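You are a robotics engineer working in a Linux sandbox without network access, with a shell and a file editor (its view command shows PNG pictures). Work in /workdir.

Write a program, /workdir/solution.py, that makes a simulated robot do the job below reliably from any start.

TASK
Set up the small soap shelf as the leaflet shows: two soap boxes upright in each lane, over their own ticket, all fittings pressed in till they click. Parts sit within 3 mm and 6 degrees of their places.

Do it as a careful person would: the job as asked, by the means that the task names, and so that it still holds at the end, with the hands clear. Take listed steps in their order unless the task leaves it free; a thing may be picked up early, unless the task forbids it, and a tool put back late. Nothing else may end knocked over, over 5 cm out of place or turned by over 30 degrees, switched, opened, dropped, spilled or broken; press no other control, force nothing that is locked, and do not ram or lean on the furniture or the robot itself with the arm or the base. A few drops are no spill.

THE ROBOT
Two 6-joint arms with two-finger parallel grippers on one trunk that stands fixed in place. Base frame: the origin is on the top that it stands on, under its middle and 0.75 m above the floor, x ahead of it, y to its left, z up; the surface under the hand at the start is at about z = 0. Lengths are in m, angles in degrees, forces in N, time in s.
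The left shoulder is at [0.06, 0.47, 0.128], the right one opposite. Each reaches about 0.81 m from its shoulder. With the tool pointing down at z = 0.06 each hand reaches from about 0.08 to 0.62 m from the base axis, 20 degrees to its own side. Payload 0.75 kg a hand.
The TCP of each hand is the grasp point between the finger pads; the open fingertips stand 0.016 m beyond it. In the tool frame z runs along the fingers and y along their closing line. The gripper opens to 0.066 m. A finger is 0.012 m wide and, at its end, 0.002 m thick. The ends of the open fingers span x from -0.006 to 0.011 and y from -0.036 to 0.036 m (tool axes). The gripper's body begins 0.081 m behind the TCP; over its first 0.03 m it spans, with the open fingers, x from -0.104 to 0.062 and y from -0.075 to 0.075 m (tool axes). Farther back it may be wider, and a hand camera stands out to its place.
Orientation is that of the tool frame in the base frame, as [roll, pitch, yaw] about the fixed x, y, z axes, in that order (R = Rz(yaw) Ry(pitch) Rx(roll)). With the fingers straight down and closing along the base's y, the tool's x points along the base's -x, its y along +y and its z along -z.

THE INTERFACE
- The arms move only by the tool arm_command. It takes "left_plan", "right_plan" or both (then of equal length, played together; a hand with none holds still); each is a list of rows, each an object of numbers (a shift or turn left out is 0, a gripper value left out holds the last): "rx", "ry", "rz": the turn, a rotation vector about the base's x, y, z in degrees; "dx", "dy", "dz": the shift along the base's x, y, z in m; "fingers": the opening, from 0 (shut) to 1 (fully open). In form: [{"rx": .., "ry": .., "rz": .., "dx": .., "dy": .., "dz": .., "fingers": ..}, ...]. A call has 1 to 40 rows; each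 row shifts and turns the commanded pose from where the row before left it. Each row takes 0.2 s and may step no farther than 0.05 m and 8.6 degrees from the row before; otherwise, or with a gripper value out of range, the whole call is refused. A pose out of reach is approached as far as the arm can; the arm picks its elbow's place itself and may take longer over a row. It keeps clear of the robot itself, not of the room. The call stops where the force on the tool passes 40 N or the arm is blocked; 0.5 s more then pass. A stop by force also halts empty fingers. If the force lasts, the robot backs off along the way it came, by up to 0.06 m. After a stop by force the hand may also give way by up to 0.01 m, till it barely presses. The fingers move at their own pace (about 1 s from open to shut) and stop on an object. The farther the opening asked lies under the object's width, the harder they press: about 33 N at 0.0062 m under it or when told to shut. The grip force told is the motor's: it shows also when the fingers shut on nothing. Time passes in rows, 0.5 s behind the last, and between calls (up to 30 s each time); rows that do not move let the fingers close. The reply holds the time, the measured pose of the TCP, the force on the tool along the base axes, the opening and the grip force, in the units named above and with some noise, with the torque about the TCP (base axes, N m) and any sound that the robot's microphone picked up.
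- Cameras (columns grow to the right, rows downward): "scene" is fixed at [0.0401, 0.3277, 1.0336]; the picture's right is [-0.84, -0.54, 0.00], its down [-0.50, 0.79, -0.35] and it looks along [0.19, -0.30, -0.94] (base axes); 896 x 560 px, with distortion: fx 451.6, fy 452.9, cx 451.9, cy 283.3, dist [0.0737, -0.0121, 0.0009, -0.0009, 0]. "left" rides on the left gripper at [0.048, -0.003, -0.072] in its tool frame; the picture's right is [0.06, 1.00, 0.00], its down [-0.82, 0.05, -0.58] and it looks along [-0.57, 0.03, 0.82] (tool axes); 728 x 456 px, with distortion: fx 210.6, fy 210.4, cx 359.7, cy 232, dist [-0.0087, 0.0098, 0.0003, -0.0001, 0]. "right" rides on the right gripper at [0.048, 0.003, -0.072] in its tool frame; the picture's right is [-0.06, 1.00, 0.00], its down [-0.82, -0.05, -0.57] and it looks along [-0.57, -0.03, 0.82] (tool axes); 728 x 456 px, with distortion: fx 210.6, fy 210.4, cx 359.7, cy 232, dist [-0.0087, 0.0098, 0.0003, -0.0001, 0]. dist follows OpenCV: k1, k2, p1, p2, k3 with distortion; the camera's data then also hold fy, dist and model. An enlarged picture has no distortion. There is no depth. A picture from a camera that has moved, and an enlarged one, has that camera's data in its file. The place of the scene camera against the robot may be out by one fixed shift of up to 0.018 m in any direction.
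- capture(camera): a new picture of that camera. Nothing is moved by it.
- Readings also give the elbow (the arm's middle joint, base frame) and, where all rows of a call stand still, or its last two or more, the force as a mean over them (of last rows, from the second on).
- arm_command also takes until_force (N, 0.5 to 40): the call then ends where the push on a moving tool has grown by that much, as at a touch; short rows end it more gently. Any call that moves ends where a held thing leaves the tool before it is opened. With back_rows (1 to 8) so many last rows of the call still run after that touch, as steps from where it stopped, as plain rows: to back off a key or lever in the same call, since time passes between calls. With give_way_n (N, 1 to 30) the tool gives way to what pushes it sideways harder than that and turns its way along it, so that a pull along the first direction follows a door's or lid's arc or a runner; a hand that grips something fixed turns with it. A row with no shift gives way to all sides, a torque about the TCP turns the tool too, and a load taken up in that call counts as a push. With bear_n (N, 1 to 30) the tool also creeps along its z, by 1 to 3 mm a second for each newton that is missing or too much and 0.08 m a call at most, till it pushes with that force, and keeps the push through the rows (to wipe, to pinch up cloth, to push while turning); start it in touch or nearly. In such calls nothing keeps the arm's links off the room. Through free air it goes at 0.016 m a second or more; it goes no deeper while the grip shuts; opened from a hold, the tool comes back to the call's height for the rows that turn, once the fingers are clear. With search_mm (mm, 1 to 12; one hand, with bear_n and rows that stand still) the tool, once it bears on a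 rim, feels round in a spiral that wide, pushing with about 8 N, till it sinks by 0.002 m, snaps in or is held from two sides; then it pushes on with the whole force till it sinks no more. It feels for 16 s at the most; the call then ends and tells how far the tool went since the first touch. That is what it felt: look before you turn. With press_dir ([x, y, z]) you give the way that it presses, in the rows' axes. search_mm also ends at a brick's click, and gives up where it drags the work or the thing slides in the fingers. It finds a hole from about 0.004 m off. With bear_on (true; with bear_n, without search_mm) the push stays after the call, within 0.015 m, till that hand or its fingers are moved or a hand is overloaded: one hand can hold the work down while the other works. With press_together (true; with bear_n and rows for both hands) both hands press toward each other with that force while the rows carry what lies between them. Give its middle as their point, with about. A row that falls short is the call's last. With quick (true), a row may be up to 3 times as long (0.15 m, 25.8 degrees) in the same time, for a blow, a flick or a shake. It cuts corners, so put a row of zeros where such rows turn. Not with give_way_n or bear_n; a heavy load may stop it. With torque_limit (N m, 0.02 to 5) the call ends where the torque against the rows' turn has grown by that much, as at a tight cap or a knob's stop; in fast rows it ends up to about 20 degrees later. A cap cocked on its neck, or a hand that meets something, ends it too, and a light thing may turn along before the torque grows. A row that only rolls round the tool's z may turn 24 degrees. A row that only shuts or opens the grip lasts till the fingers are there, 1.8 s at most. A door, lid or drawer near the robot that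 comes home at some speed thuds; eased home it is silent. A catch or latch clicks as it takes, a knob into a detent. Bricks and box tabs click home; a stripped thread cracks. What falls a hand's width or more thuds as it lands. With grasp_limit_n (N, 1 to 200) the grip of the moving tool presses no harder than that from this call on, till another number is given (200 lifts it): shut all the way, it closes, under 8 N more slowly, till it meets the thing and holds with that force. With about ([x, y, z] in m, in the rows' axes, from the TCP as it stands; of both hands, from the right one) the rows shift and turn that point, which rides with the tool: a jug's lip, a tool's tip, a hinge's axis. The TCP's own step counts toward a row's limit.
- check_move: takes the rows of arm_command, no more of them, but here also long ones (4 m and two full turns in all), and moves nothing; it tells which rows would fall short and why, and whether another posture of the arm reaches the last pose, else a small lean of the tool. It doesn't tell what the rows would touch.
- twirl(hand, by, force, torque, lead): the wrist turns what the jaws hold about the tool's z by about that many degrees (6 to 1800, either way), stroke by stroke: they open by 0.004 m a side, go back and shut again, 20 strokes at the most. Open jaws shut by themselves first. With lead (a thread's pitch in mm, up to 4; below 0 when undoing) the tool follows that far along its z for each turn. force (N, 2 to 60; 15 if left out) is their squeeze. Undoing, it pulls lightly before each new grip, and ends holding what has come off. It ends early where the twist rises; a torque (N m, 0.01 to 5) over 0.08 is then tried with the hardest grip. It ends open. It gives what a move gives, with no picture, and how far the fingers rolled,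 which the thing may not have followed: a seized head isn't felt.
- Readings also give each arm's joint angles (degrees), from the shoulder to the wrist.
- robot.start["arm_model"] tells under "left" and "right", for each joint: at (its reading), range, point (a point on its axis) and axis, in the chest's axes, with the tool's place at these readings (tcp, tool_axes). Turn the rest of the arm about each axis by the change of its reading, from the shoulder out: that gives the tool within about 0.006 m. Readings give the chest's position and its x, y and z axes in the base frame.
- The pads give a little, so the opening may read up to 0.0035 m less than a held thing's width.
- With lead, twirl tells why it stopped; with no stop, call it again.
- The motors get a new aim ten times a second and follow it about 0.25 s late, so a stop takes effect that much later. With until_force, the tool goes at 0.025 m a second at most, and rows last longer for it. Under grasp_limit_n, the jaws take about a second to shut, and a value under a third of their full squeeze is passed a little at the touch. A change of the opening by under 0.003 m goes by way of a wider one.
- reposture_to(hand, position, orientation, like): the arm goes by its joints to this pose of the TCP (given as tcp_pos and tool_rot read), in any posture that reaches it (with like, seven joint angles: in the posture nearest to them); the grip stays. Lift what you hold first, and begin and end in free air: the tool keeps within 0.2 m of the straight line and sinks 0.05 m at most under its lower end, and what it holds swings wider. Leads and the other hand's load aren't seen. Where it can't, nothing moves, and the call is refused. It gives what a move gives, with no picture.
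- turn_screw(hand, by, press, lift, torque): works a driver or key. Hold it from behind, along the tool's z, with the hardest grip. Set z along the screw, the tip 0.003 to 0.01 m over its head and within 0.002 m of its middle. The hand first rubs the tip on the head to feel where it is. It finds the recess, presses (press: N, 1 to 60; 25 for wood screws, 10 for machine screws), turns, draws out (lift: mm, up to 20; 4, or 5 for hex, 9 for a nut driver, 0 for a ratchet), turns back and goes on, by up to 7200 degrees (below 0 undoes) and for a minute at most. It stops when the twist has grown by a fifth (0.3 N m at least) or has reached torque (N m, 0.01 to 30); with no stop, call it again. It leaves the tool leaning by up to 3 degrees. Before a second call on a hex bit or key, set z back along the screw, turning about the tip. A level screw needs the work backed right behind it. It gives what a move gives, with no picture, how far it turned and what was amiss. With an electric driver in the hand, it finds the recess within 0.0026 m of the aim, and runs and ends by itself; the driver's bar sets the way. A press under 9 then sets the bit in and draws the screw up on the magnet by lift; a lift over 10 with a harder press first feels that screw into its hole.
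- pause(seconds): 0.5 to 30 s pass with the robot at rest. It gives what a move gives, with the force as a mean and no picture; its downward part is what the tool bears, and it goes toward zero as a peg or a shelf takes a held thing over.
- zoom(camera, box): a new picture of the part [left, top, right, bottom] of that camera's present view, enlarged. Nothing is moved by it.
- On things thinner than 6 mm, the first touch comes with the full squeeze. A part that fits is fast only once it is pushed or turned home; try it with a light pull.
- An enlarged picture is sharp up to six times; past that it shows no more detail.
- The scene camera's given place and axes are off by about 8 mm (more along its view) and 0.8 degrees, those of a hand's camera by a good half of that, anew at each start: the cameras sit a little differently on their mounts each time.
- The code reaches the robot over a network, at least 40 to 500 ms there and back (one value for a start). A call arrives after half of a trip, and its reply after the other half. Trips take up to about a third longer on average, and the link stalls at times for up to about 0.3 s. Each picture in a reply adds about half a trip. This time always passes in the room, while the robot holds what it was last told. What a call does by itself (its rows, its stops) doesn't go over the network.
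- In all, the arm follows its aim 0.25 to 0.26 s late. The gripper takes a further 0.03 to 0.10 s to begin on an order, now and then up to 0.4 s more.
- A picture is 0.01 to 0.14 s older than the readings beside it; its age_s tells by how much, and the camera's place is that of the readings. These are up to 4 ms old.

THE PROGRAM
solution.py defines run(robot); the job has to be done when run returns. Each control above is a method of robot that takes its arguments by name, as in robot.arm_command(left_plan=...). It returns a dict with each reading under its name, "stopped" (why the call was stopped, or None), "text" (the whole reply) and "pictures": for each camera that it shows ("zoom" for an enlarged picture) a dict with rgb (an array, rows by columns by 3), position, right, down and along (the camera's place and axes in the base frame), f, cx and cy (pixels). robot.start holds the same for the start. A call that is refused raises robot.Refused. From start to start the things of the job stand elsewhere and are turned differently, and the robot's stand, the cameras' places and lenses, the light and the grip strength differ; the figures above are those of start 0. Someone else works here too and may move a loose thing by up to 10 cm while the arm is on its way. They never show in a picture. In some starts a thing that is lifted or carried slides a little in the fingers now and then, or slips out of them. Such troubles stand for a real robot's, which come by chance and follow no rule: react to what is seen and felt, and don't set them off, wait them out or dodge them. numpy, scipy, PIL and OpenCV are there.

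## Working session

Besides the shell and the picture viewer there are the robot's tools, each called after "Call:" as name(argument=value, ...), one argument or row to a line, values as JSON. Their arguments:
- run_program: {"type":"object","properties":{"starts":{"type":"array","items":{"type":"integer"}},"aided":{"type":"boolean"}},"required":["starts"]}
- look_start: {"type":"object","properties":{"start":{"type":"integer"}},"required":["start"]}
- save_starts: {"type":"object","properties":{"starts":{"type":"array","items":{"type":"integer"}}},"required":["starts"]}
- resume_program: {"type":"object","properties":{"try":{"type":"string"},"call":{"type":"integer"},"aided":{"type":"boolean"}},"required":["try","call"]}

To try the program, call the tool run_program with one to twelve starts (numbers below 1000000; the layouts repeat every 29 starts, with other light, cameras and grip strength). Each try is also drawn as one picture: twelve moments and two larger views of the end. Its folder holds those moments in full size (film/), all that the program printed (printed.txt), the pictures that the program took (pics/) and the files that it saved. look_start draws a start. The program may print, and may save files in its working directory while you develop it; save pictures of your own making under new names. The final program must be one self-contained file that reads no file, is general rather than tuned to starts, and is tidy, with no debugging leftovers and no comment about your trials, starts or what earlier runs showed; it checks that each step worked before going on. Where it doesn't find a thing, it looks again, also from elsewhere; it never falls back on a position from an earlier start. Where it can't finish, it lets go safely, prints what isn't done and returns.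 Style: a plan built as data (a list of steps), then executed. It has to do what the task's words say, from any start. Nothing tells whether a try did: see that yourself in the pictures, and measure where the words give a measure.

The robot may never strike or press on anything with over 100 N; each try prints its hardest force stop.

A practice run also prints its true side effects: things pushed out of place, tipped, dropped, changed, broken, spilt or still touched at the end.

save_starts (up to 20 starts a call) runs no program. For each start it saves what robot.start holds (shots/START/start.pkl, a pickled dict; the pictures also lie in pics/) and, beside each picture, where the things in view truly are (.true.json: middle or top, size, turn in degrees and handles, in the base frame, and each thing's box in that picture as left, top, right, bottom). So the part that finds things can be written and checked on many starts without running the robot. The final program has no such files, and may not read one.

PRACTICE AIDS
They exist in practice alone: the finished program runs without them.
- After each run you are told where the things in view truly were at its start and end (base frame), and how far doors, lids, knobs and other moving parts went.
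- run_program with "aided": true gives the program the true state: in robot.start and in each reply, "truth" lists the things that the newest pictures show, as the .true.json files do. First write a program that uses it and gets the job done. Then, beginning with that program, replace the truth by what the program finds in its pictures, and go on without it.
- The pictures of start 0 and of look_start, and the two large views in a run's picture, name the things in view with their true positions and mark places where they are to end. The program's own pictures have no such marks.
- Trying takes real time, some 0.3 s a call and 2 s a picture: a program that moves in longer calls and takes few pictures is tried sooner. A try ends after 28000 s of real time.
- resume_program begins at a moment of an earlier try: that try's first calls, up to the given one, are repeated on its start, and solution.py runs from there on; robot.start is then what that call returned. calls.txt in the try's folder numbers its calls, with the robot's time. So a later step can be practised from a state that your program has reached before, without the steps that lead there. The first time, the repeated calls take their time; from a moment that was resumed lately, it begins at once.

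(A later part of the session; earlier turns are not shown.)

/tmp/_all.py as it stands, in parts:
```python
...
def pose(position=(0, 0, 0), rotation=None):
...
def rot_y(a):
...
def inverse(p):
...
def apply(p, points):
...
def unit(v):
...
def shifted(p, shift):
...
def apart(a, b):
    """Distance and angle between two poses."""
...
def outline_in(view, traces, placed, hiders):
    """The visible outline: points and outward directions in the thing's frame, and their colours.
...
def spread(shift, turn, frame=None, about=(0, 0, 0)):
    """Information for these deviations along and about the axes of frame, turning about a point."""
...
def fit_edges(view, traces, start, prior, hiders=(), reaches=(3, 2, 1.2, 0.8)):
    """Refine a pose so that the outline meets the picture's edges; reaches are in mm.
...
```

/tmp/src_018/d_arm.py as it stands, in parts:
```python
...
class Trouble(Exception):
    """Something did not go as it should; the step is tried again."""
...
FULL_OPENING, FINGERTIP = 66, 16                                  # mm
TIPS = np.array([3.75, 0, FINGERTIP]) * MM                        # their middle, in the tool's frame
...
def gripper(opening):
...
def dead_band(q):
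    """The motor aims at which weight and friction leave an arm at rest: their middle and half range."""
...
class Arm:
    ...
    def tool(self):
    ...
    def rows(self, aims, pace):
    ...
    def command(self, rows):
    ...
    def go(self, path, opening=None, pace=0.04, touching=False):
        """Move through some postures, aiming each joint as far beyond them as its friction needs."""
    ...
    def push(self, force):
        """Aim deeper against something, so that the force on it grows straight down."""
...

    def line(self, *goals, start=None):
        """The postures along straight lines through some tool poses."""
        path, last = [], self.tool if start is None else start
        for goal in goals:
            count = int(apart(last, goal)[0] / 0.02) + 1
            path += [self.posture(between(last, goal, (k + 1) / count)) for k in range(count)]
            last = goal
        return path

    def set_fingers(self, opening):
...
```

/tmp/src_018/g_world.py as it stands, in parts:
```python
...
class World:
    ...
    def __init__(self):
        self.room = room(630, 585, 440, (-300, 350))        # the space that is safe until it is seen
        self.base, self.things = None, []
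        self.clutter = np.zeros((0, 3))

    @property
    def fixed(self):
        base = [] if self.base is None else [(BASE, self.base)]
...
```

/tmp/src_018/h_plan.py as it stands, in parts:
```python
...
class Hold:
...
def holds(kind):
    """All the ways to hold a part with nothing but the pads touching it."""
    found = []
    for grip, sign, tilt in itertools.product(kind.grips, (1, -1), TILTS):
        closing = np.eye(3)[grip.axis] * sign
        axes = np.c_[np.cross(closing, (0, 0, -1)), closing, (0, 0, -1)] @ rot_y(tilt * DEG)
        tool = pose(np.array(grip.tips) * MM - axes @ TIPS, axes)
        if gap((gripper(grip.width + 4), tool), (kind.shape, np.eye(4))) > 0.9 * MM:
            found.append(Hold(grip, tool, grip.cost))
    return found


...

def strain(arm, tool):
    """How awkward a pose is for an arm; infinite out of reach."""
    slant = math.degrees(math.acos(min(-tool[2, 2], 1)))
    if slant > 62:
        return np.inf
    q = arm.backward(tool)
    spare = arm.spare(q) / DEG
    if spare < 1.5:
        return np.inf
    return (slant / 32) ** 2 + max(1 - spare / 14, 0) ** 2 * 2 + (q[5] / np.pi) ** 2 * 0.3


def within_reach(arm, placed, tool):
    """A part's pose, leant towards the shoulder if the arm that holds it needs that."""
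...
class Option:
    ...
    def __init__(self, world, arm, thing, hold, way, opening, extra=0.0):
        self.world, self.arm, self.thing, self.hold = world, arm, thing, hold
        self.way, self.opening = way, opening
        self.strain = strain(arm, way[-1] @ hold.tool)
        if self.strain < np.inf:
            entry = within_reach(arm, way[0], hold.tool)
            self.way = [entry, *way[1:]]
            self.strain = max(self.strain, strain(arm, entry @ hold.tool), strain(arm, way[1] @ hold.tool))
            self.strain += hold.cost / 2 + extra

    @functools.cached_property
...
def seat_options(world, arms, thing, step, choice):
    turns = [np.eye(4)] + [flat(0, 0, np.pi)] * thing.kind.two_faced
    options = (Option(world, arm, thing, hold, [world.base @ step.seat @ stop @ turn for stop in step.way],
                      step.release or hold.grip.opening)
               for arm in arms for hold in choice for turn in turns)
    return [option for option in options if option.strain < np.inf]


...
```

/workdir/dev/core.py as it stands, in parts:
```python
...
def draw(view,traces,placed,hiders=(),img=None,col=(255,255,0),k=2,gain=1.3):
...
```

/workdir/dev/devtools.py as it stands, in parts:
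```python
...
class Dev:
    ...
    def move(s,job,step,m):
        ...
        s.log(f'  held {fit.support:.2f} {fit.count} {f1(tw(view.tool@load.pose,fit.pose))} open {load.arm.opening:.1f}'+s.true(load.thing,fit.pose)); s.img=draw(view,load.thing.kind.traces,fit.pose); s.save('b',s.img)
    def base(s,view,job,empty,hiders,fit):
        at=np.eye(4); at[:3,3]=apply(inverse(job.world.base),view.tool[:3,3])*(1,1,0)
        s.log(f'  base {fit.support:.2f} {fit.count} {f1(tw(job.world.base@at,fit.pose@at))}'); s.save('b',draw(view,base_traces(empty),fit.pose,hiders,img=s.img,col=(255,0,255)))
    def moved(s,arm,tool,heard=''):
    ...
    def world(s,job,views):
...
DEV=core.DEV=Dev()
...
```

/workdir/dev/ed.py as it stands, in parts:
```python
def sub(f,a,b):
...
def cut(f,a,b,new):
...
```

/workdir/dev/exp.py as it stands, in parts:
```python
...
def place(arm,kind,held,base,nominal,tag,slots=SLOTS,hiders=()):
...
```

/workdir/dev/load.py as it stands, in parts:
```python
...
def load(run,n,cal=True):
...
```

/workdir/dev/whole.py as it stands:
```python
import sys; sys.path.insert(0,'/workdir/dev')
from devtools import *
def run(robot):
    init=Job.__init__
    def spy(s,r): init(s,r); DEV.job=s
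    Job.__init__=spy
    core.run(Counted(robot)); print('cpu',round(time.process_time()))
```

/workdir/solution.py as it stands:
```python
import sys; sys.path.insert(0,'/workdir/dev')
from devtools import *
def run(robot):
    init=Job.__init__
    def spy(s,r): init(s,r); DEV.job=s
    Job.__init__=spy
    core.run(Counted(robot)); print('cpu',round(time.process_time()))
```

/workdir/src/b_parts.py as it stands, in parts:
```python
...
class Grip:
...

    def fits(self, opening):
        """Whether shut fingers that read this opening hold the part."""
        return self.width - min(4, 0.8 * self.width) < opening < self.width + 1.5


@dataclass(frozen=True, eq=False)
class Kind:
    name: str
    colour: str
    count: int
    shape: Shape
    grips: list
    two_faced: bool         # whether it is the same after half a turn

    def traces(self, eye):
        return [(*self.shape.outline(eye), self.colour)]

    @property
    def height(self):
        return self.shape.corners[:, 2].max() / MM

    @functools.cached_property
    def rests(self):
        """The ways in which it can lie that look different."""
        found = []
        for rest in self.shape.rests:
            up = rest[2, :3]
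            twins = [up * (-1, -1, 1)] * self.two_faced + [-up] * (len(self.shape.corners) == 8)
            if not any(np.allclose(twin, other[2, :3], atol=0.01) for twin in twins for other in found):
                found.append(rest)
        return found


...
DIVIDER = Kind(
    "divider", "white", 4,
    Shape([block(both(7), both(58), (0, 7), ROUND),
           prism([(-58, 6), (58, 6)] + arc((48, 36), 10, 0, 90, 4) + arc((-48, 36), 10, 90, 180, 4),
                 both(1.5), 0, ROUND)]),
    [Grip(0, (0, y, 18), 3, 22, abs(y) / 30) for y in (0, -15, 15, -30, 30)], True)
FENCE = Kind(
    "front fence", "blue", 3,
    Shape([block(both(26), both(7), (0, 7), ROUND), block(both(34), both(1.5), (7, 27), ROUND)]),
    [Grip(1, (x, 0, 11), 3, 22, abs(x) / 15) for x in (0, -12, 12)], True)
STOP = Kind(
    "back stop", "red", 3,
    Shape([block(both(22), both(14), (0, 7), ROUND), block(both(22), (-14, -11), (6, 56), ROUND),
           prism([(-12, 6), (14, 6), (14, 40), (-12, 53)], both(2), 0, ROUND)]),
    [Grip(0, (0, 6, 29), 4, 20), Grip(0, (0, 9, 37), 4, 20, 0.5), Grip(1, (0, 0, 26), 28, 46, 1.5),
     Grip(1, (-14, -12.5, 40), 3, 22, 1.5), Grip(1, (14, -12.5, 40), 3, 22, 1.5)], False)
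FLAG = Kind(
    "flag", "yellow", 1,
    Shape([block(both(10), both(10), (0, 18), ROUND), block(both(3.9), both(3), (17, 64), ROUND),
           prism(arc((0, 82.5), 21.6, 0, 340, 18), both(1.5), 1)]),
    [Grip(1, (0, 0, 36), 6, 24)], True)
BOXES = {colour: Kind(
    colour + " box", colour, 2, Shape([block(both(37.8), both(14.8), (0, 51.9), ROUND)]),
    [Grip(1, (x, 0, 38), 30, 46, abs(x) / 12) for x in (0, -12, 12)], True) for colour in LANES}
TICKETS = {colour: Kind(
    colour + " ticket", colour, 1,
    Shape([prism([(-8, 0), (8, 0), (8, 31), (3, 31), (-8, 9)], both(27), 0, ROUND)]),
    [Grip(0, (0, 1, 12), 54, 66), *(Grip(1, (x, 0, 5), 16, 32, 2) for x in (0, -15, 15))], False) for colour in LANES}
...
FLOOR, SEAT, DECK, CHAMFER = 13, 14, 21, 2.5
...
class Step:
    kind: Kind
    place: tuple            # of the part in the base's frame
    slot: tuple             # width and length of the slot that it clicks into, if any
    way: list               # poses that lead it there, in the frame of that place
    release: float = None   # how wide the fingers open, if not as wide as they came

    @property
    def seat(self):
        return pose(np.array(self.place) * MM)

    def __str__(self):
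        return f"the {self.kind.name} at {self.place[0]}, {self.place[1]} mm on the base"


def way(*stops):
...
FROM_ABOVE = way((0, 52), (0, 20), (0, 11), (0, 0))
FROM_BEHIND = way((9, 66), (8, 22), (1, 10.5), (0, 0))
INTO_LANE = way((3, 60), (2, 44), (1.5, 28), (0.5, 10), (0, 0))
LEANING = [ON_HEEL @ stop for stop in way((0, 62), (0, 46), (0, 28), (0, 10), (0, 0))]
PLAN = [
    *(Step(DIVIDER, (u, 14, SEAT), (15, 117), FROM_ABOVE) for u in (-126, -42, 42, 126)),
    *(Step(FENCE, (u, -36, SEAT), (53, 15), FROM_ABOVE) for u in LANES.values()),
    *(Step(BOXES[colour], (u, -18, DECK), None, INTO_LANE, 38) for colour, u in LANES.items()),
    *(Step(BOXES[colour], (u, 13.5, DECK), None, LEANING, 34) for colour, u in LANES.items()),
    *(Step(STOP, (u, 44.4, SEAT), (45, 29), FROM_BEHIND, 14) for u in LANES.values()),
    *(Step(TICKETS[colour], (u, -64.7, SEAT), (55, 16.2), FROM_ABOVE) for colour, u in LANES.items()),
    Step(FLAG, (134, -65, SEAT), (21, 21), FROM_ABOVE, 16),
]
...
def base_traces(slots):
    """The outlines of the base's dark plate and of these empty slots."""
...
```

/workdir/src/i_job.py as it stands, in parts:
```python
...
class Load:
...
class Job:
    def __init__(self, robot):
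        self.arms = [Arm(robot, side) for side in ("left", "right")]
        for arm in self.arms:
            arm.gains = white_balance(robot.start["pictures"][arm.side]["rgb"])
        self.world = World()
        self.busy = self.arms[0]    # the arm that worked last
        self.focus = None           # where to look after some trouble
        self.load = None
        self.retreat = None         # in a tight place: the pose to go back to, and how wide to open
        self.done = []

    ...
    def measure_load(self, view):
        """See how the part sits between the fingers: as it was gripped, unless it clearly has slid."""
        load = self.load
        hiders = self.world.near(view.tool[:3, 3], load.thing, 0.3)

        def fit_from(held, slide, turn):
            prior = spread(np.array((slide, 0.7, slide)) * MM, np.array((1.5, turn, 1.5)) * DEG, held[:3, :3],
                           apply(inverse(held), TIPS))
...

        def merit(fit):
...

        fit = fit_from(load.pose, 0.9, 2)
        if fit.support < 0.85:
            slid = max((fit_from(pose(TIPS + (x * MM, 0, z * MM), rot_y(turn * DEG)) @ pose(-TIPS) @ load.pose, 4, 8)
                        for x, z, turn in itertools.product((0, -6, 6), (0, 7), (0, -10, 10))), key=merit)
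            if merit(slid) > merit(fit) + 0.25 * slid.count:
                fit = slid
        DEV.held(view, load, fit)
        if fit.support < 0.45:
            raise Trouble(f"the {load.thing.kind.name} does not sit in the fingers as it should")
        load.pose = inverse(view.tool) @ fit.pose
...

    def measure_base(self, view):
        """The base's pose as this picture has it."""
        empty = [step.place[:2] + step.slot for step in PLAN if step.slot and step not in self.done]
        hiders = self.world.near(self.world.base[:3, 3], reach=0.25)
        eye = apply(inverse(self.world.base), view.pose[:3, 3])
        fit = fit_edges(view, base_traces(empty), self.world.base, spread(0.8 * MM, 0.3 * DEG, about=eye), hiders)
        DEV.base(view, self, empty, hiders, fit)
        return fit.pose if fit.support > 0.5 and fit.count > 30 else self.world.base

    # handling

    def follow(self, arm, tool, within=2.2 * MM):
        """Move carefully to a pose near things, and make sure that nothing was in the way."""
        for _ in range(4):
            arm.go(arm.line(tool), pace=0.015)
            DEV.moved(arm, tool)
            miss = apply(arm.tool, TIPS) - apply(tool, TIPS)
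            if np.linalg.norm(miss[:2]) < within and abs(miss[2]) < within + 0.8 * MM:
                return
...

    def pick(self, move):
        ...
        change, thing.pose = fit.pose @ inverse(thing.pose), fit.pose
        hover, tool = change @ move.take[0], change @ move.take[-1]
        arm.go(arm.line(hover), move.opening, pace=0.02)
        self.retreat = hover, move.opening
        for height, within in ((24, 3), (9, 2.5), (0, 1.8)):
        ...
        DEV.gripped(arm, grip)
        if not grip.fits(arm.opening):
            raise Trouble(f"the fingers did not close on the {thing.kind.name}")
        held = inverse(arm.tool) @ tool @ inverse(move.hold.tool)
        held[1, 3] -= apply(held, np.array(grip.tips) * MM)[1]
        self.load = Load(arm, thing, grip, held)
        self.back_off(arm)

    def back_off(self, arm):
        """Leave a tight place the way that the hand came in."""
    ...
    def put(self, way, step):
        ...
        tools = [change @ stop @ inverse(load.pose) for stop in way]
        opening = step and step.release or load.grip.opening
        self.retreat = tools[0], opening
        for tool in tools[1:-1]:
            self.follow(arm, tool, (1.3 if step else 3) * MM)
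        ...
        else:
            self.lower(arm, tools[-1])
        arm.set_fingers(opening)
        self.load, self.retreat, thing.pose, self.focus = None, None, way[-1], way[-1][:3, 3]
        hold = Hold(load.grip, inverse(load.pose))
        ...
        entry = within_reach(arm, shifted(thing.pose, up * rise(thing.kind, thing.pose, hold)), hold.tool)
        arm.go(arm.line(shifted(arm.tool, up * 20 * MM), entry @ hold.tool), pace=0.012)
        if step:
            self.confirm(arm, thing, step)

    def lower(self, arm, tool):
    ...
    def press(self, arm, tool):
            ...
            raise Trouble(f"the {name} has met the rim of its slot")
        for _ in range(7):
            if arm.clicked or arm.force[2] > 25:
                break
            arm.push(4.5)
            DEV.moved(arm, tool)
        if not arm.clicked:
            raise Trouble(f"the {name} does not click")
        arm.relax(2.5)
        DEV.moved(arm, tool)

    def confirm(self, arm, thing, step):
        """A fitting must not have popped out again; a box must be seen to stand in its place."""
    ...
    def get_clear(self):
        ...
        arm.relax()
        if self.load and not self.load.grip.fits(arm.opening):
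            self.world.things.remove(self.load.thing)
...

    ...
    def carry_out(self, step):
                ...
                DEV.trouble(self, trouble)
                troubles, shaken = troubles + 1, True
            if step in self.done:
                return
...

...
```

```bash
cd /workdir/dev; cat > /tmp/e2.py <<'E'
import sys; sys.path.insert(0,'/workdir/dev')
from ed import *
B,D,G,H,J='src/b_parts.py','src/d_arm.py','src/g_world.py','src/h_plan.py','src/i_job.py'
cut(B,'    def fits(self, opening):','\n\n@dataclass(frozen=True, eq=False)\nclass Kind','''    @property
    def least(self):
        """The opening under which shut fingers are empty."""
        return self.width - min(4, 0.8 * self.width)
''')
sub(B,'Grip(0, (0, 6, 29), 4, 20)','Grip(0, (0, 7.5, 29), 4, 20)')
sub(B,'''    release: float = None   # how wide the fingers open, if not as wide as they came
''','''    release: float = None   # by how much the fingers open, if not as wide as they came
''')
sub(B,'''    def __str__(self):
        return f"the {self.kind.name} at''','''    def opening(self, grip):
        return grip.width + self.release if self.release else grip.opening

    def __str__(self):
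        return f"the {self.kind.name} at''')
sub(B,'(8, 22), (1, 10.5), (0, 0))','(8, 22), (-0.5, 11), (0, 0))')
sub(B,'(u, -18, DECK), None, INTO_LANE, 38)','(u, -18.6, DECK), None, INTO_LANE, 8)')
sub(B,'None, LEANING, 34)','None, LEANING, 4)')
sub(B,'FROM_BEHIND, 14)','FROM_BEHIND, 10)')
sub(B,'FROM_ABOVE, 16)','FROM_ABOVE, 10)')
# arm
sub(D,'''    def line(self, *goals''','''    def release(self, opening):
        """Open the fingers just as the last of the push fades."""
        aim = dead_band(self.read)[0]
        self.command(self.rows([aim], 0.04) + [{"fingers": opening / FULL_OPENING}])
        self.aim = aim

    def line(self, *goals''')
# world
sub(G,'''        self.clutter = np.zeros((0, 3))

''','''        self.clutter = np.zeros((0, 3))
        self.mishaps = []                                   # the tool's poses at which a move has failed

''')
# plan
sub(H,'''        if gap((gripper(grip.width + 4), tool), (kind.shape, np.eye(4))) > 0.9 * MM:
            found.append(Hold(grip, tool, grip.cost))
''','''        shut, opened = (gap((gripper(opening), tool), (kind.shape, np.eye(4)), 5 * MM)
                        for opening in (grip.width + 4, grip.width + 10))
        if shut > 0.9 * MM:
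            found.append(Hold(grip, tool, grip.cost + 2 * (1 - opened / (5 * MM)) ** 2))
''')
sub(H,'''def strain(arm, tool):
    """How awkward a pose is for an arm; infinite out of reach."""''','''def strain(arm, tool, fine=True):
    """How awkward a pose is for an arm; infinite out of reach. A stretched arm is poor at fine work."""''')
sub(H,'''    return (slant / 32) ** 2 + max(1 - spare / 14, 0) ** 2 * 2 + (q[5] / np.pi) ** 2 * 0.3
''','''    return ((slant / 32) ** 2 + max(1 - spare / 14, 0) ** 2 * 2 + (q[5] / np.pi) ** 2 * 0.3
            + fine * (max(62 - q[2] / DEG, 0) / 14) ** 2)
''')
sub(H,'''        self.strain = strain(arm, way[-1] @ hold.tool)
        if self.strain < np.inf:
            entry = within_reach(arm, way[0], hold.tool)
            self.way = [entry, *way[1:]]
            self.strain = max(self.strain, strain(arm, entry @ hold.tool), strain(arm, way[1] @ hold.tool))
            self.strain += hold.cost / 2 + extra
''','''        tool = way[-1] @ hold.tool
        self.strain = strain(arm, tool)
        if self.strain < np.inf:
            self.way = [within_reach(arm, way[0], hold.tool), *way[1:]]
            self.strain = max(self.strain, *(strain(arm, stop @ hold.tool, False) for stop in self.way[:2]))
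            self.strain += hold.cost / 2 + extra + 1.5 * sum(
                np.less(apart(tool, mishap), (25 * MM, 14 * DEG)).all() for mishap in world.mishaps)
''')
sub(H,'''                      step.release or hold.grip.opening)''','''                      step.opening(hold.grip))''')
# job
sub(J,'''        self.focus = None           # where to look after some trouble
''','''        self.focus = None           # where to look after some trouble
        self.attempt = []           # the tool's pose that is being tried, if any
''')
cut(J,'        fit = fit_from(load.pose, 0.9, 2)','        DEV.held','''        fit = fit_from(load.pose, 0.9, 2)
        if fit.support < 0.7:
            down = unit(view.tool[2, :3] * (-1, 0, -1)) * MM
            slid = max((fit_from(pose(TIPS + down * far, rot_y(turn * DEG)) @ pose(-TIPS) @ load.pose, 2, 4)
                        for far, turn in itertools.product((0, 4.5, 9, -5), (0, -8, 8))), key=merit)
            if merit(slid) > merit(fit) + 0.25 * slid.count and slid.support > min(0.8, fit.support + 0.3):
                fit = slid
''')
cut(J,'    def measure_base(self, view):','    # handling','''    def measure_base(self, view):
        """The base's pose as this picture has it, by the empty slots and the fittings."""
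        base = self.world.base
        empty = [step.place[:2] + step.slot for step in PLAN if step.slot and step not in self.done]
        near = self.world.near(base[:3, 3], reach=0.25)
        traces = [outline_in(view, base_traces(empty), base, near)]
        for thing in near:
            if thing.fitted and thing.kind not in BOXES.values():
                point, out, colours = outline_in(view, thing.kind.traces, thing.pose,
                                                 [other for other in near if other is not thing])
                on_base = inverse(base) @ thing.pose
                traces.append((apply(on_base, point), out @ on_base[:3, :3].T, colours))
        prior = spread(0.8 * MM, 0.3 * DEG, about=apply(inverse(base), view.pose[:3, 3]))
        fit = fit_edges(view, lambda eye: traces, base, prior, reaches=(2, 1.2, 0.8))
        DEV.base(view, self, traces, fit)
        return fit.pose if fit.support > 0.45 and fit.count > 30 else base

''')
sub(J,'''        hover, tool = change @ move.take[0], change @ move.take[-1]
''','''        hover, tool = change @ move.take[0], change @ move.take[-1]
        self.attempt = [tool]
''')
sub(J,'''        if not grip.fits(arm.opening):
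            raise Trouble(f"the fingers did not close''','''        if not grip.least < arm.opening < grip.width + 1.5 + (move.opening - grip.opening) * 0.6:
            raise Trouble(f"the fingers did not close''')
sub(J,'''        self.load = Load(arm, thing, grip, held)
        self.back_off(arm)
''','''        self.load = Load(arm, thing, grip, held)
        self.back_off(arm)
        self.attempt = []
''')
sub(J,'''        opening = step and step.release or load.grip.opening
        self.retreat = tools[0], opening
''','''        opening = step.opening(load.grip) if step else load.grip.opening
        self.retreat, self.attempt = (tools[0], opening), tools[-1:]
''')
sub(J,'''        arm.set_fingers(opening)
        self.load, self.retreat''','''        arm.release(opening)
        DEV.moved(arm, tools[-1], 'released')
        self.load, self.retreat''')
sub(J,'''        arm.go(arm.line(shifted(arm.tool, up * 20 * MM), entry @ hold.tool), pace=0.012)
        if step:
            self.confirm(arm, thing, step)
''','''        arm.go(arm.line(shifted(arm.tool, (way[1] - way[-1])[:3, 3]), entry @ hold.tool), pace=0.012)
        if step:
            self.confirm(arm, thing, step)
        self.attempt = []
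''')
cut(J,'        miss = apply(arm.tool, TIPS) - apply(tool, TIPS)\n        if miss[2] > 6','        if not arm.clicked:\n            raise Trouble(f"the {name} does not','''        for _ in range(7):
            miss = apply(arm.tool, TIPS) - apply(tool, TIPS)
            if arm.clicked or arm.force[2] > 25:
                break
            if miss[2] > 5 * MM and np.linalg.norm(miss[:2]) > 2.4 * MM:
                raise Trouble(f"the {name} has met the rim of its slot")
            arm.push(4.5)
            DEV.moved(arm, tool)
''')
sub(J,'if self.load and not self.load.grip.fits(arm.opening):','if self.load and arm.opening < self.load.grip.least:')
sub(J,'''                troubles, shaken = troubles + 1, True
''','''                self.world.mishaps += self.attempt
                self.attempt, troubles, shaken = [], troubles + 1, True
''')
sub('dev/devtools.py','def base(s,view,job,empty,hiders,fit):','def base(s,view,job,traces,fit):')
sub('dev/devtools.py','draw(view,base_traces(empty),fit.pose,hiders,img','draw(view,lambda eye:traces,fit.pose,(),img')
E
python3 /tmp/e2.py; cat w.py | head -30; python3 -c "
from devtools import *
for k in (STOP,FLAG,DIVIDER,FENCE,BOXES['olive'],TICKETS['olive']):
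    print(k.name,[(h.grip.tips,round(np.degrees(np.arcsin(h.tool[1-h.grip.axis,2]))),round(h.cost,2)) for h in holds(k) if h.grip is k.grips[0] and h.tool[h.grip.axis,1]>0])
" | sed 's/np.float64//g'
```

```text
from rec1 import *
from devtools import *
def state(path,start):
    st=pickle.load(open(f'/workdir/shots/{start}/start.pkl','rb'))
    class F: 
        Refused=Exception
        def __init__(s): s.start=st
    import os; cwd=os.getcwd(); os.chdir('/tmp'); job=restore(F(),os.path.join(cwd,path),0); os.chdir(cwd); return job
def why(W,arm,q,op,ign=None):
    tool=arm.forward(q); o=[]
    for nm,shape in(('fingers',fingers(op)),*((f'body{i}',Shape([b],5*MM)) for i,b in enumerate(BODY))):
      for (n,b),m in zip(list(zip(('room','stand','base'),W.fixed))+[(t.kind.name,t.body) for t in W.things if t is not ign],[10,8,1]+[1 if t.fitted else 4 for t in W.things if t is not ign]):
        g=gap((shape,tool),b)
        if g<(m+2)*MM: o.append((nm,n,round(g/MM)))
    elbow,corner=arm.elbow(q); wrist = tool[:3, 3] - tool[:3, 2] * HAND
    l1=np.linspace(arm.shoulder, elbow, 10); l2=np.linspace(elbow, wrist + unit(elbow - wrist) * 0.105, 8)
    for n,g in(('upper',gripper(op).nearest(apply(inverse(tool),l1),.1)-.025),('fore',gripper(op).nearest(apply(inverse(tool),l2),.1)-.025),('elbow',W.room.nearest(np.r_[l1,l2,[corner]],.1)-.045),('clutter',gripper(op).nearest(apply(inverse(tool),W.clutter),.1)-.006),('table',apply(tool,gripper(op).corners)[:,2].min()-.002)):
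        if g<.002: o.append((n,round(g/MM)))
    return o
def explain(W,opts,k=8):
    for o in sorted(opts,key=lambda o:o.strain)[:k]: print('  ',o.arm.side,o.hold.grip.tips,round(o.strain,1),round(o.cost,1),slant(o.way[-1]@o.hold.tool),[why(W,o.arm,o.arm.backward(w@o.hold.tool),o.opening,o.thing) for w in (o.way[-1],o.way[0])])
back stop [((0, 7.5, 29), -90, 0.0), ((0, 7.5, 29), -80, 0.0), ((0, 7.5, 29), -70, 0.0), ((0, 7.5, 29), -60, 0.0), ((0, 7.5, 29), -50, (0.0)), ((0, 7.5, 29), -40, (0.0)), ((0, 7.5, 29), -30, (0.01)), ((0, 7.5, 29), -20, (0.01)), ((0, 7.5, 29), -15, (0.01)), ((0, 7.5, 29), -10, (0.01)), ((0, 7.5, 29), -5, (0.01)), ((0, 7.5, 29), 0, (0.36))]
flag [((0, 0, 36), 90, (0.01)), ((0, 0, 36), 80, (0.01)), ((0, 0, 36), 70, (0.01)), ((0, 0, 36), 60, (0.01)), ((0, 0, 36), 50, (0.01)), ((0, 0, 36), 40, (0.01)), ((0, 0, 36), 30, (0.01)), ((0, 0, 36), 20, (0.01)), ((0, 0, 36), 15, (0.01)), ((0, 0, 36), 10, (0.01)), ((0, 0, 36), 5, (0.01)), ((0, 0, 36), 0, (0.01)), ((0, 0, 36), -5, (0.01)), ((0, 0, 36), -10, (0.01)), ((0, 0, 36), -15, (0.01)), ((0, 0, 36), -20, (0.01)), ((0, 0, 36), -30, (0.01)), ((0, 0, 36), -40, (0.01)), ((0, 0, 36), -50, (0.01)), ((0, 0, 36), -60, (0.01)), ((0, 0, 36), -70, (0.01)), ((0, 0, 36), -80, (0.01)), ((0, 0, 36), -90, (0.01))]
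divider [((0, 0, 18), -80, (0.14)), ((0, 0, 18), -70, 0.0), ((0, 0, 18), -60, 0.0), ((0, 0, 18), -50, 0.0), ((0, 0, 18), -40, 0.0), ((0, 0, 18), -30, 0.0), ((0, 0, 18), -20, 0.0), ((0, 0, 18), -15, 0.0), ((0, 0, 18), -10, 0.0), ((0, 0, 18), -5, 0.0), ((0, 0, 18), 0, 0.0), ((0, 0, 18), 5, 0.0), ((0, 0, 18), 10, 0.0), ((0, 0, 18), 15, 0.0), ((0, 0, 18), 20, 0.0), ((0, 0, 18), 30, 0.0), ((0, 0, 18), 40, 0.0), ((0, 0, 18), 50, 0.0), ((0, 0, 18), 60, 0.0), ((0, 0, 18), 70, 0.0)]
front fence [((0, 0, 11), 30, (1.13)), ((0, 0, 11), 20, (0.7)), ((0, 0, 11), 15, (0.57)), ((0, 0, 11), 10, (0.35)), ((0, 0, 11), 5, (0.22)), ((0, 0, 11), 0, (0.08)), ((0, 0, 11), -5, (0.19)), ((0, 0, 11), -10, (0.35)), ((0, 0, 11), -15, (0.57)), ((0, 0, 11), -20, (0.64)), ((0, 0, 11), -30, (1.13))]
olive box [((0, 0, 38), 90, 0.0), ((0, 0, 38), 80, 0.0), ((0, 0, 38), 70, 0.0), ((0, 0, 38), 60, 0.0), ((0, 0, 38), 50, 0.0), ((0, 0, 38), 40, 0.0), ((0, 0, 38), 30, 0.0), ((0, 0, 38), 20, 0.0), ((0, 0, 38), 15, 0.0), ((0, 0, 38), 10, 0.0), ((0, 0, 38), 5, 0.0), ((0, 0, 38), 0, 0.0), ((0, 0, 38), -5, 0.0), ((0, 0, 38), -10, 0.0), ((0, 0, 38), -15, 0.0), ((0, 0, 38), -20, 0.0), ((0, 0, 38), -30, 0.0), ((0, 0, 38), -40, 0.0), ((0, 0, 38), -50, 0.0), ((0, 0, 38), -60, 0.0), ((0, 0, 38), -70, 0.0), ((0, 0, 38), -80, 0.0), ((0, 0, 38), -90, 0.0)]
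olive ticket [((0, 1, 12), -90, 0.0), ((0, 1, 12), -80, (0.0)), ((0, 1, 12), -70, (0.0)), ((0, 1, 12), -60, (0.0)), ((0, 1, 12), -50, (0.0)), ((0, 1, 12), -40, (0.0)), ((0, 1, 12), -30, (0.0)), ((0, 1, 12), -20, (0.01)), ((0, 1, 12), -15, (0.01)), ((0, 1, 12), -10, (0.01)), ((0, 1, 12), -5, (0.01)), ((0, 1, 12), 0, (0.01)), ((0, 1, 12), 5, (0.01)), ((0, 1, 12), 10, (0.01)), ((0, 1, 12), 15, (0.01)), ((0, 1, 12), 20, (0.01)), ((0, 1, 12), 30, (0.01)), ((0, 1, 12), 40, (0.01)), ((0, 1, 12), 50, (0.01)), ((0, 1, 12), 60, (0.01)), ((0, 1, 12), 70, (0.01)), ((0, 1, 12), 80, 0.0), ((0, 1, 12), 90, 0.0)]
```

```bash
cd /workdir/dev; L=$(for r in ../runs/01[78]_*; do ls $r/state*.pkl | sed 's/.*state//;s/.pkl//' | sort -n | head -1 | sed "s#^#$r/state#;s#\$#.pkl#"; done); echo $L; (python3 t14.py $(echo $L | cut -d' ' -f1-4) > /tmp/a.txt 2>&1 &) ; timeout 570 python3 t14.py $(echo $L | cut -d' ' -f5-8); cat /tmp/a.txt
```

```text
../runs/017_start0/state81.pkl ../runs/017_start1/state81.pkl ../runs/017_start2/state81.pkl ../runs/017_start4/state81.pkl ../runs/018_start3/state81.pkl ../runs/018_start5/state81.pkl ../runs/018_start6/state81.pkl ../runs/018_start7/state81.pkl
../runs/018_start3/state81.pkl 49s ['EARLY olive ticket:r30/30 RELAY[505.0 -2.5][140.0 140.0]', 'divider:l10/10 RELAY[405.6 545.3][180.0 -100.0] 2s', 'lavender box:r0/0 RELAY[405.3 -162.6][140.0 60.0] 4s', 'lavender box:r20/20 RELAY[593.5 -252.5][180.0 -20.0] 3s', 'back stop:l17/15 RELAY[590.2 313.7][180.0 20.0] 11s']
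../runs/018_start5/state81.pkl 81s ['divider:l0/0 RELAY[231.5 480.3][180.0 20.0] 2s', 'lavender box:r0/0 RELAY[295.8 -380.7][180.0 20.0] 3s', 'lavender box:r5/5 RELAY[352.4 -292.5][180.0 -20.0] 2s', 'back stop:l5/5 RELAY[410.0 481.5][140.0 60.0] 3s', 'lavender ticket:l20/20 RELAY[505.6 22.1][140.0 -60.0] 18s', 'olive ticket:r0/0 RELAY[478.2 -185.7][140.0 -60.0] 31s']
../runs/018_start6/state81.pkl 47s ['EARLY olive ticket:r30/30 RELAY[517.6 -38.0][140.0 60.0]', 'divider:l0/0 RELAY[220.5 233.0][140.0 -60.0] 2s', 'lavender box:r0/0 RELAY[452.3 -195.5][140.0 -60.0] 4s', 'lavender box:r5/5 RELAY[186.1 -335.7][140.0 -60.0] 2s', 'olive box:r10/10 RELAY[186.0 -175.6][140.0 -100.0] 4s', 'back stop:l30/30 RELAY[617.0 313.6][140.0 -60.0] 4s']
../runs/018_start7/state81.pkl 35s ['divider:l0/0 RELAY[235.1 196.8][300.0 20.0] 2s', 'back stop:l5/5 RELAY[346.5 190.2][340.0 -20.0] 3s', 'olive ticket:l0/0 RELAY[414.4 85.4][180.0 300.0] 6s']
../runs/017_start0/state81.pkl 35s ['divider:l0/0 RELAY[301.9 220.0][180.0 60.0] 1s', 'front fence:l0/0 RELAY[587.1 308.2][180.0 60.0] 2s', 'back stop:l30/30 RELAY[112.4 295.9][140.0 60.0] 8s', 'back stop:l40/50 RELAY[163.1 340.8][140.0 -180.0] 1s']
../runs/017_start1/state81.pkl 38s ['divider:l21/20 RELAY[268.1 541.4][180.0 -60.0] 5s', 'lavender box:r0/0 RELAY[133.0 -177.1][180.0 -20.0] 3s', 'back stop:l15/15 RELAY[641.8 422.3][140.0 -60.0] 2s']
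../runs/017_start2/state81.pkl 25s ['back stop:l5/5 RELAY[550.3 319.1][180.0 300.0] 4s']
../runs/017_start4/state81.pkl 49s ['EARLY orange ticket:r30/30 RELAY[526.4 -47.8][140.0 -300.0]', 'divider:l5/5 RELAY[406.0 323.6][140.0 100.0] 2s', 'front fence:l31/30 RELAY[610.8 303.0][300.0 -140.0] 8s', 'lavender box:r10/10 RELAY[397.4 -332.9][140.0 100.0] 3s', 'lavender box:r0/0 RELAY[267.5 -354.5][140.0 -60.0] 2s', 'olive box:r0/0 RELAY[195.5 -188.8][140.0 -60.0] 3s', 'back stop:l5/5 RELAY[495.0 297.6][140.0 -60.0] 3s', 'olive ticket:r5/5 RELAY[500.6 -217.3][140.0 60.0] 3s']
```

```bash
cd /workdir; cp dev/whole.py solution.py
```

```text
(no output)
```

Call:
run_program(
  starts=[8,9,16,17],
  aided=true,
)

```text
start 8: the program ran to its end; ended at 1493 s after 666 calls; force stops 0; side effects: none; picture: runs/019_start8/film.png
truly, at the start (base frame, m): slotted shelf base middle [0.34, -0.032, 0.011], turned -86.0 degrees; lavender soap box middle [0.189, -0.137, 0.026], turned 133.0 degrees; lavender soap box middle [0.137, 0.067, 0.026], turned -73.0 degrees; olive soap box middle [0.513, -0.272, 0.026], turned -132.0 degrees; olive soap box middle [0.417, -0.29, 0.026], turned -46.0 degrees; orange soap box middle [0.255, -0.359, 0.026], turned -61.0 degrees; orange soap box middle [0.218, -0.261, 0.026], turned 15.0 degrees; lane divider middle [0.232, 0.425, 0.023], turned -65.0 degrees; lane divider middle [0.141, 0.185, 0.023], turned 44.0 degrees; lane divider middle [0.221, 0.318, 0.023], turned -66.0 degrees; lane divider middle [0.458, 0.351, 0.023], turned -177.0 degrees; front fence middle [0.386, 0.351, 0.014], turned -84.0 degrees; back stop middle [0.64, 0.394, 0.028], turned -4.0 degrees; lavender price ticket middle [0.329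, 0.188, 0.016], turned -113.0 degrees; front fence middle [0.412, 0.185, 0.014], turned -171.0 degrees; back stop middle [0.539, 0.321, 0.028], turned 128.0 degrees
truly, at the end (base frame, m): slotted shelf base middle [0.34, -0.032, 0.011], turned -86.0 degrees; lavender soap box middle [0.347, 0.051, 0.047], turned 94.0 degrees; lavender soap box middle [0.316, 0.049, 0.047], turned -86.0 degrees; olive soap box middle [0.353, -0.031, 0.047], turned -86.0 degrees; olive soap box middle [0.322, -0.033, 0.047], turned 94.0 degrees; orange soap box middle [0.361, -0.115, 0.047], turned -86.0 degrees; orange soap box middle [0.328, -0.116, 0.047], turned 94.0 degrees; lane divider middle [0.362, -0.157, 0.037], turned -86.0 degrees; lane divider middle [0.346, 0.094, 0.037], turned 94.0 degrees; lane divider middle [0.351, 0.011, 0.037], turned -87.0 degrees; lane divider middle [0.357, -0.073, 0.037], turned 94.0 degrees; front fence middle [0.299, 0.049, 0.028], turned -86.0 degrees; back stop middle [0.39, -0.113, 0.042], turned -86.0 degrees; lavender price ticket middle [0.27, 0.048, 0.029], turned -86.0 degrees; front fence middle [0.304, -0.034, 0.028], turned 93.0 degrees; back stop middle [0.385, -0.029, 0.042], turned -86.0 degrees
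At the olive box at 0, -18.6 mm on the base: stopped in row 9 (right hand): the held thing left the tool.
At the olive box at 0, -18.6 mm on the base: the olive box has slid in the fingers.
At the flag at 134, -65 mm on the base: no flag can be brought to its place.
At the flag at 134, -65 mm on the base: no flag can be brought to its place.
At the flag at 134, -65 mm on the base: no flag can be brought to its place.
At the flag at 134, -65 mm on the base: no flag can be brought to its place.
At the flag at 134, -65 mm on the base: no flag can be brought to its place.
At the flag at 134, -65 mm on the base: no flag can be brought to its place.
At the flag at 134, -65 mm on the base: no flag can be brought to its place.
At the flag at 134, -65 mm on the base: no flag can be brought to its place.
At the flag at 134, -65 mm on the base: no flag can be brought to its place.
At the flag at 134, -65 mm on the base: no flag can be brought to its place.
Giving up: the flag at 134, -65 mm on the base could not be placed.
Not done: the flag at 134, -65 mm on the base.
19 of 20 parts are in place.
cpu 164

start 9: the program ran to its end; ended at 1259 s after 565 calls; force stops 0; side effects: none; picture: runs/019_start9/film.png
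truly, at the start (base frame, m): slotted shelf base middle [0.394, 0.167, 0.011], turned -88.0 degrees; lavender soap box middle [0.122, -0.251, 0.026], turned 34.0 degrees; lavender soap box middle [0.344, -0.149, 0.026], turned 178.0 degrees; olive soap box middle [0.269, -0.253, 0.026], turned 44.0 degrees; olive soap box middle [0.495, -0.062, 0.026], turned -119.0 degrees; orange soap box middle [0.148, -0.034, 0.026], turned -137.0 degrees; orange soap box middle [0.247, -0.103, 0.026], turned -10.0 degrees; lane divider middle [0.236, 0.381, 0.023], turned 166.0 degrees; lane divider middle [0.217, 0.151, 0.023], turned -9.0 degrees; lane divider middle [0.336, 0.451, 0.023], turned 104.0 degrees; lane divider middle [0.513, 0.49, 0.023], turned 14.0 degrees; front fence middle [0.446, 0.388, 0.014], turned -59.0 degrees; back stop middle [0.359, 0.359, 0.028], turned -5.0 degrees; lavender price ticket middle [0.517, 0.287, 0.016], turned -101.0 degrees; front fence middle [0.399, 0.63, 0.014], turned 100.0 degrees; back stop middle [0.597, 0.614, 0.028], turned -20.0 degrees
truly, at the end (base frame, m): slotted shelf base middle [0.394, 0.167, 0.011], turned -88.0 degrees; lavender soap box middle [0.372, 0.249, 0.047], turned 92.0 degrees; lavender soap box middle [0.405, 0.251, 0.047], turned -88.0 degrees; olive soap box middle [0.375, 0.166, 0.047], turned 92.0 degrees; olive soap box middle [0.407, 0.167, 0.047], turned -88.0 degrees; orange soap box middle [0.379, 0.082, 0.047], turned -89.0 degrees; orange soap box middle [0.41, 0.082, 0.047], turned -87.0 degrees; lane divider middle [0.406, 0.21, 0.037], turned -88.0 degrees; lane divider middle [0.41, 0.126, 0.037], turned 92.0 degrees; lane divider middle [0.403, 0.294, 0.037], turned 92.0 degrees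; lane divider middle [0.413, 0.042, 0.037], turned 92.0 degrees; front fence middle [0.358, 0.166, 0.028], turned 92.0 degrees; back stop middle [0.435, 0.253, 0.042], turned -88.0 degrees; lavender price ticket middle [0.326, 0.249, 0.03], turned -88.0 degrees; front fence middle [0.361, 0.082, 0.028], turned 92.0 degrees; back stop middle [0.438, 0.169, 0.042], turned -88.0 degrees
20 of 20 parts are in place.
cpu 136

start 16: the program ran to its end; ended at 887 s after 435 calls; force stops 0; side effects: none; picture: runs/019_start16/film.png
truly, at the start (base frame, m): slotted shelf base middle [0.368, 0.023, 0.011], turned -88.0 degrees; lavender soap box middle [0.51, -0.284, 0.026], turned 54.0 degrees; lavender soap box middle [0.21, 0.033, 0.026], turned -57.0 degrees; olive soap box middle [0.125, -0.123, 0.026], turned -41.0 degrees; olive soap box middle [0.242, -0.318, 0.026], turned 100.0 degrees; orange soap box middle [0.227, -0.117, 0.026], turned 50.0 degrees; orange soap box middle [0.411, -0.381, 0.026], turned 114.0 degrees; lane divider middle [0.17, 0.162, 0.023], turned -127.0 degrees; lane divider middle [0.436, 0.292, 0.023], turned 85.0 degrees; lane divider middle [0.291, 0.503, 0.023], turned -38.0 degrees; lane divider middle [0.518, 0.535, 0.023], turned -102.0 degrees; front fence middle [0.338, 0.381, 0.014], turned -115.0 degrees; back stop middle [0.226, 0.369, 0.028], turned -155.0 degrees; lavender price ticket middle [0.499, 0.023, 0.016], turned 112.0 degrees; front fence middle [0.565, 0.316, 0.014], turned 128.0 degrees; back stop middle [0.505, 0.178, 0.028], turned -70.0 degrees
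truly, at the end (base frame, m): slotted shelf base middle [0.368, 0.023, 0.011], turned -89.0 degrees; lavender soap box middle [0.231, -0.145, 0.015], turned 68.0 degrees; lavender soap box middle [0.347, 0.106, 0.047], turned -88.0 degrees; olive soap box middle [0.349, 0.024, 0.047], turned -88.0 degrees; olive soap box middle [0.242, -0.318, 0.026], turned 100.0 degrees; orange soap box middle [0.353, -0.06, 0.047], turned 91.0 degrees; orange soap box middle [0.411, -0.381, 0.026], turned 114.0 degrees; lane divider middle [0.384, -0.018, 0.037], turned 92.0 degrees; lane divider middle [0.379, 0.15, 0.037], turned 91.0 degrees; lane divider middle [0.386, -0.102, 0.037], turned 92.0 degrees; lane divider middle [0.381, 0.066, 0.037], turned -89.0 degrees; front fence middle [0.332, 0.022, 0.028], turned 91.0 degrees; back stop middle [0.226, 0.369, 0.028], turned -155.0 degrees; lavender price ticket middle [0.499, 0.023, 0.016], turned 112.0 degrees; front fence middle [0.335, -0.062, 0.028], turned 91.0 degrees; back stop middle [0.505, 0.178, 0.028], turned -70.0 degrees
At the olive box at 0, -18.6 mm on the base: stopped in row 2 (right hand): the held thing left the tool.
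At the lavender box at -84, 13.5 mm on the base: the lavender box does not come down as it should.
At the lavender box at -84, 13.5 mm on the base: the lavender box has slid in the fingers.
At the lavender box at -84, 13.5 mm on the base: stopped in row 11 (right hand): the held thing left the tool.
At the lavender box at -84, 13.5 mm on the base: no lavender box can be brought to its place.
At the lavender box at -84, 13.5 mm on the base: no lavender box can be brought to its place.
At the lavender box at -84, 13.5 mm on the base: no lavender box can be brought to its place.
At the lavender box at -84, 13.5 mm on the base: no lavender box can be brought to its place.
At the lavender box at -84, 13.5 mm on the base: no lavender box can be brought to its place.
At the lavender box at -84, 13.5 mm on the base: no lavender box can be brought to its place.
At the lavender box at -84, 13.5 mm on the base: no lavender box can be brought to its place.
Giving up: the lavender box at -84, 13.5 mm on the base could not be placed.
Not done: the lavender box at -84, 13.5 mm on the base.
Not done: the olive box at 0, 13.5 mm on the base.
Not done: the orange box at 84, 13.5 mm on the base.
Not done: the back stop at -84, 44.4 mm on the base.
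Not done: the back stop at 0, 44.4 mm on the base.
Not done: the back stop at 84, 44.4 mm on the base.
Not done: the lavender ticket at -84, -64.7 mm on the base.
Not done: the olive ticket at 0, -64.7 mm on the base.
Not done: the orange ticket at 84, -64.7 mm on the base.
Not done: the flag at 134, -65 mm on the base.
10 of 20 parts are in place.
cpu 158

start 17: the program ran to its end; ended at 1392 s after 717 calls; force stops 1, the hardest at 40 N; side effects: none; picture: runs/019_start17/film.png
truly, at the start (base frame, m): slotted shelf base middle [0.42, 0.043, 0.011], turned -90.0 degrees; lavender soap box middle [0.11, -0.226, 0.026], turned 133.0 degrees; lavender soap box middle [0.319, -0.163, 0.026], turned -169.0 degrees; olive soap box middle [0.467, -0.274, 0.026], turned 50.0 degrees; olive soap box middle [0.48, -0.167, 0.026], turned 38.0 degrees; orange soap box middle [0.262, -0.327, 0.026], turned -70.0 degrees; orange soap box middle [0.367, -0.238, 0.026], turned 138.0 degrees; lane divider middle [0.246, 0.223, 0.023], turned -34.0 degrees; lane divider middle [0.306, 0.319, 0.023], turned -86.0 degrees; lane divider middle [0.277, 0.358, 0.023], turned -84.0 degrees; lane divider middle [0.429, 0.399, 0.023], turned -88.0 degrees; front fence middle [0.389, 0.47, 0.014], turned -159.0 degrees; back stop middle [0.455, 0.342, 0.028], turned -177.0 degrees; lavender price ticket middle [0.39, 0.264, 0.016], turned -113.0 degrees; front fence middle [0.507, 0.542, 0.014], turned -34.0 degrees; back stop middle [0.662, 0.378, 0.028], turned 151.0 degrees
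truly, at the end (base frame, m): slotted shelf base middle [0.42, 0.043, 0.011], turned -90.0 degrees; lavender soap box middle [0.402, 0.128, 0.047], turned 90.0 degrees; lavender soap box middle [0.434, 0.128, 0.047], turned -90.0 degrees; olive soap box middle [0.401, 0.043, 0.047], turned -90.0 degrees; olive soap box middle [0.433, 0.042, 0.047], turned -90.0 degrees; orange soap box middle [0.403, -0.04, 0.047], turned -90.0 degrees; orange soap box middle [0.434, -0.043, 0.047], turned 90.0 degrees; lane divider middle [0.434, -0.083, 0.037], turned -90.0 degrees; lane divider middle [0.434, 0.085, 0.037], turned -89.0 degrees; lane divider middle [0.434, 0.001, 0.037], turned 90.0 degrees; lane divider middle [0.434, 0.169, 0.037], turned -90.0 degrees; front fence middle [0.384, 0.127, 0.028], turned 90.0 degrees; back stop middle [0.464, 0.127, 0.042], turned -90.0 degrees; lavender price ticket middle [0.355, 0.127, 0.03], turned -90.0 degrees; front fence middle [0.384, 0.043, 0.028], turned -90.0 degrees; back stop middle [0.464, -0.041, 0.042], turned -90.0 degrees
At the divider at 126, 14 mm on the base: the divider has slid in the fingers.
At the front fence at 84, -36 mm on the base: the front fence has met the rim of its slot.
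At the olive box at 0, -18.6 mm on the base: the olive box does not come down as it should.
At the lavender box at -84, 13.5 mm on the base: stopped in row 2 (right hand): the held thing left the tool.
At the lavender box at -84, 13.5 mm on the base: the fingers did not close on the lavender box.
At the orange ticket at 84, -64.7 mm on the base: stopped in row 2 (left hand): the force on the tool passed its limit at 40 N (the readings are from after the stop).
At the flag at 134, -65 mm on the base: the flag does not click.
At the flag at 134, -65 mm on the base: the flag has slid in the fingers.
20 of 20 parts are in place.
cpu 226
```

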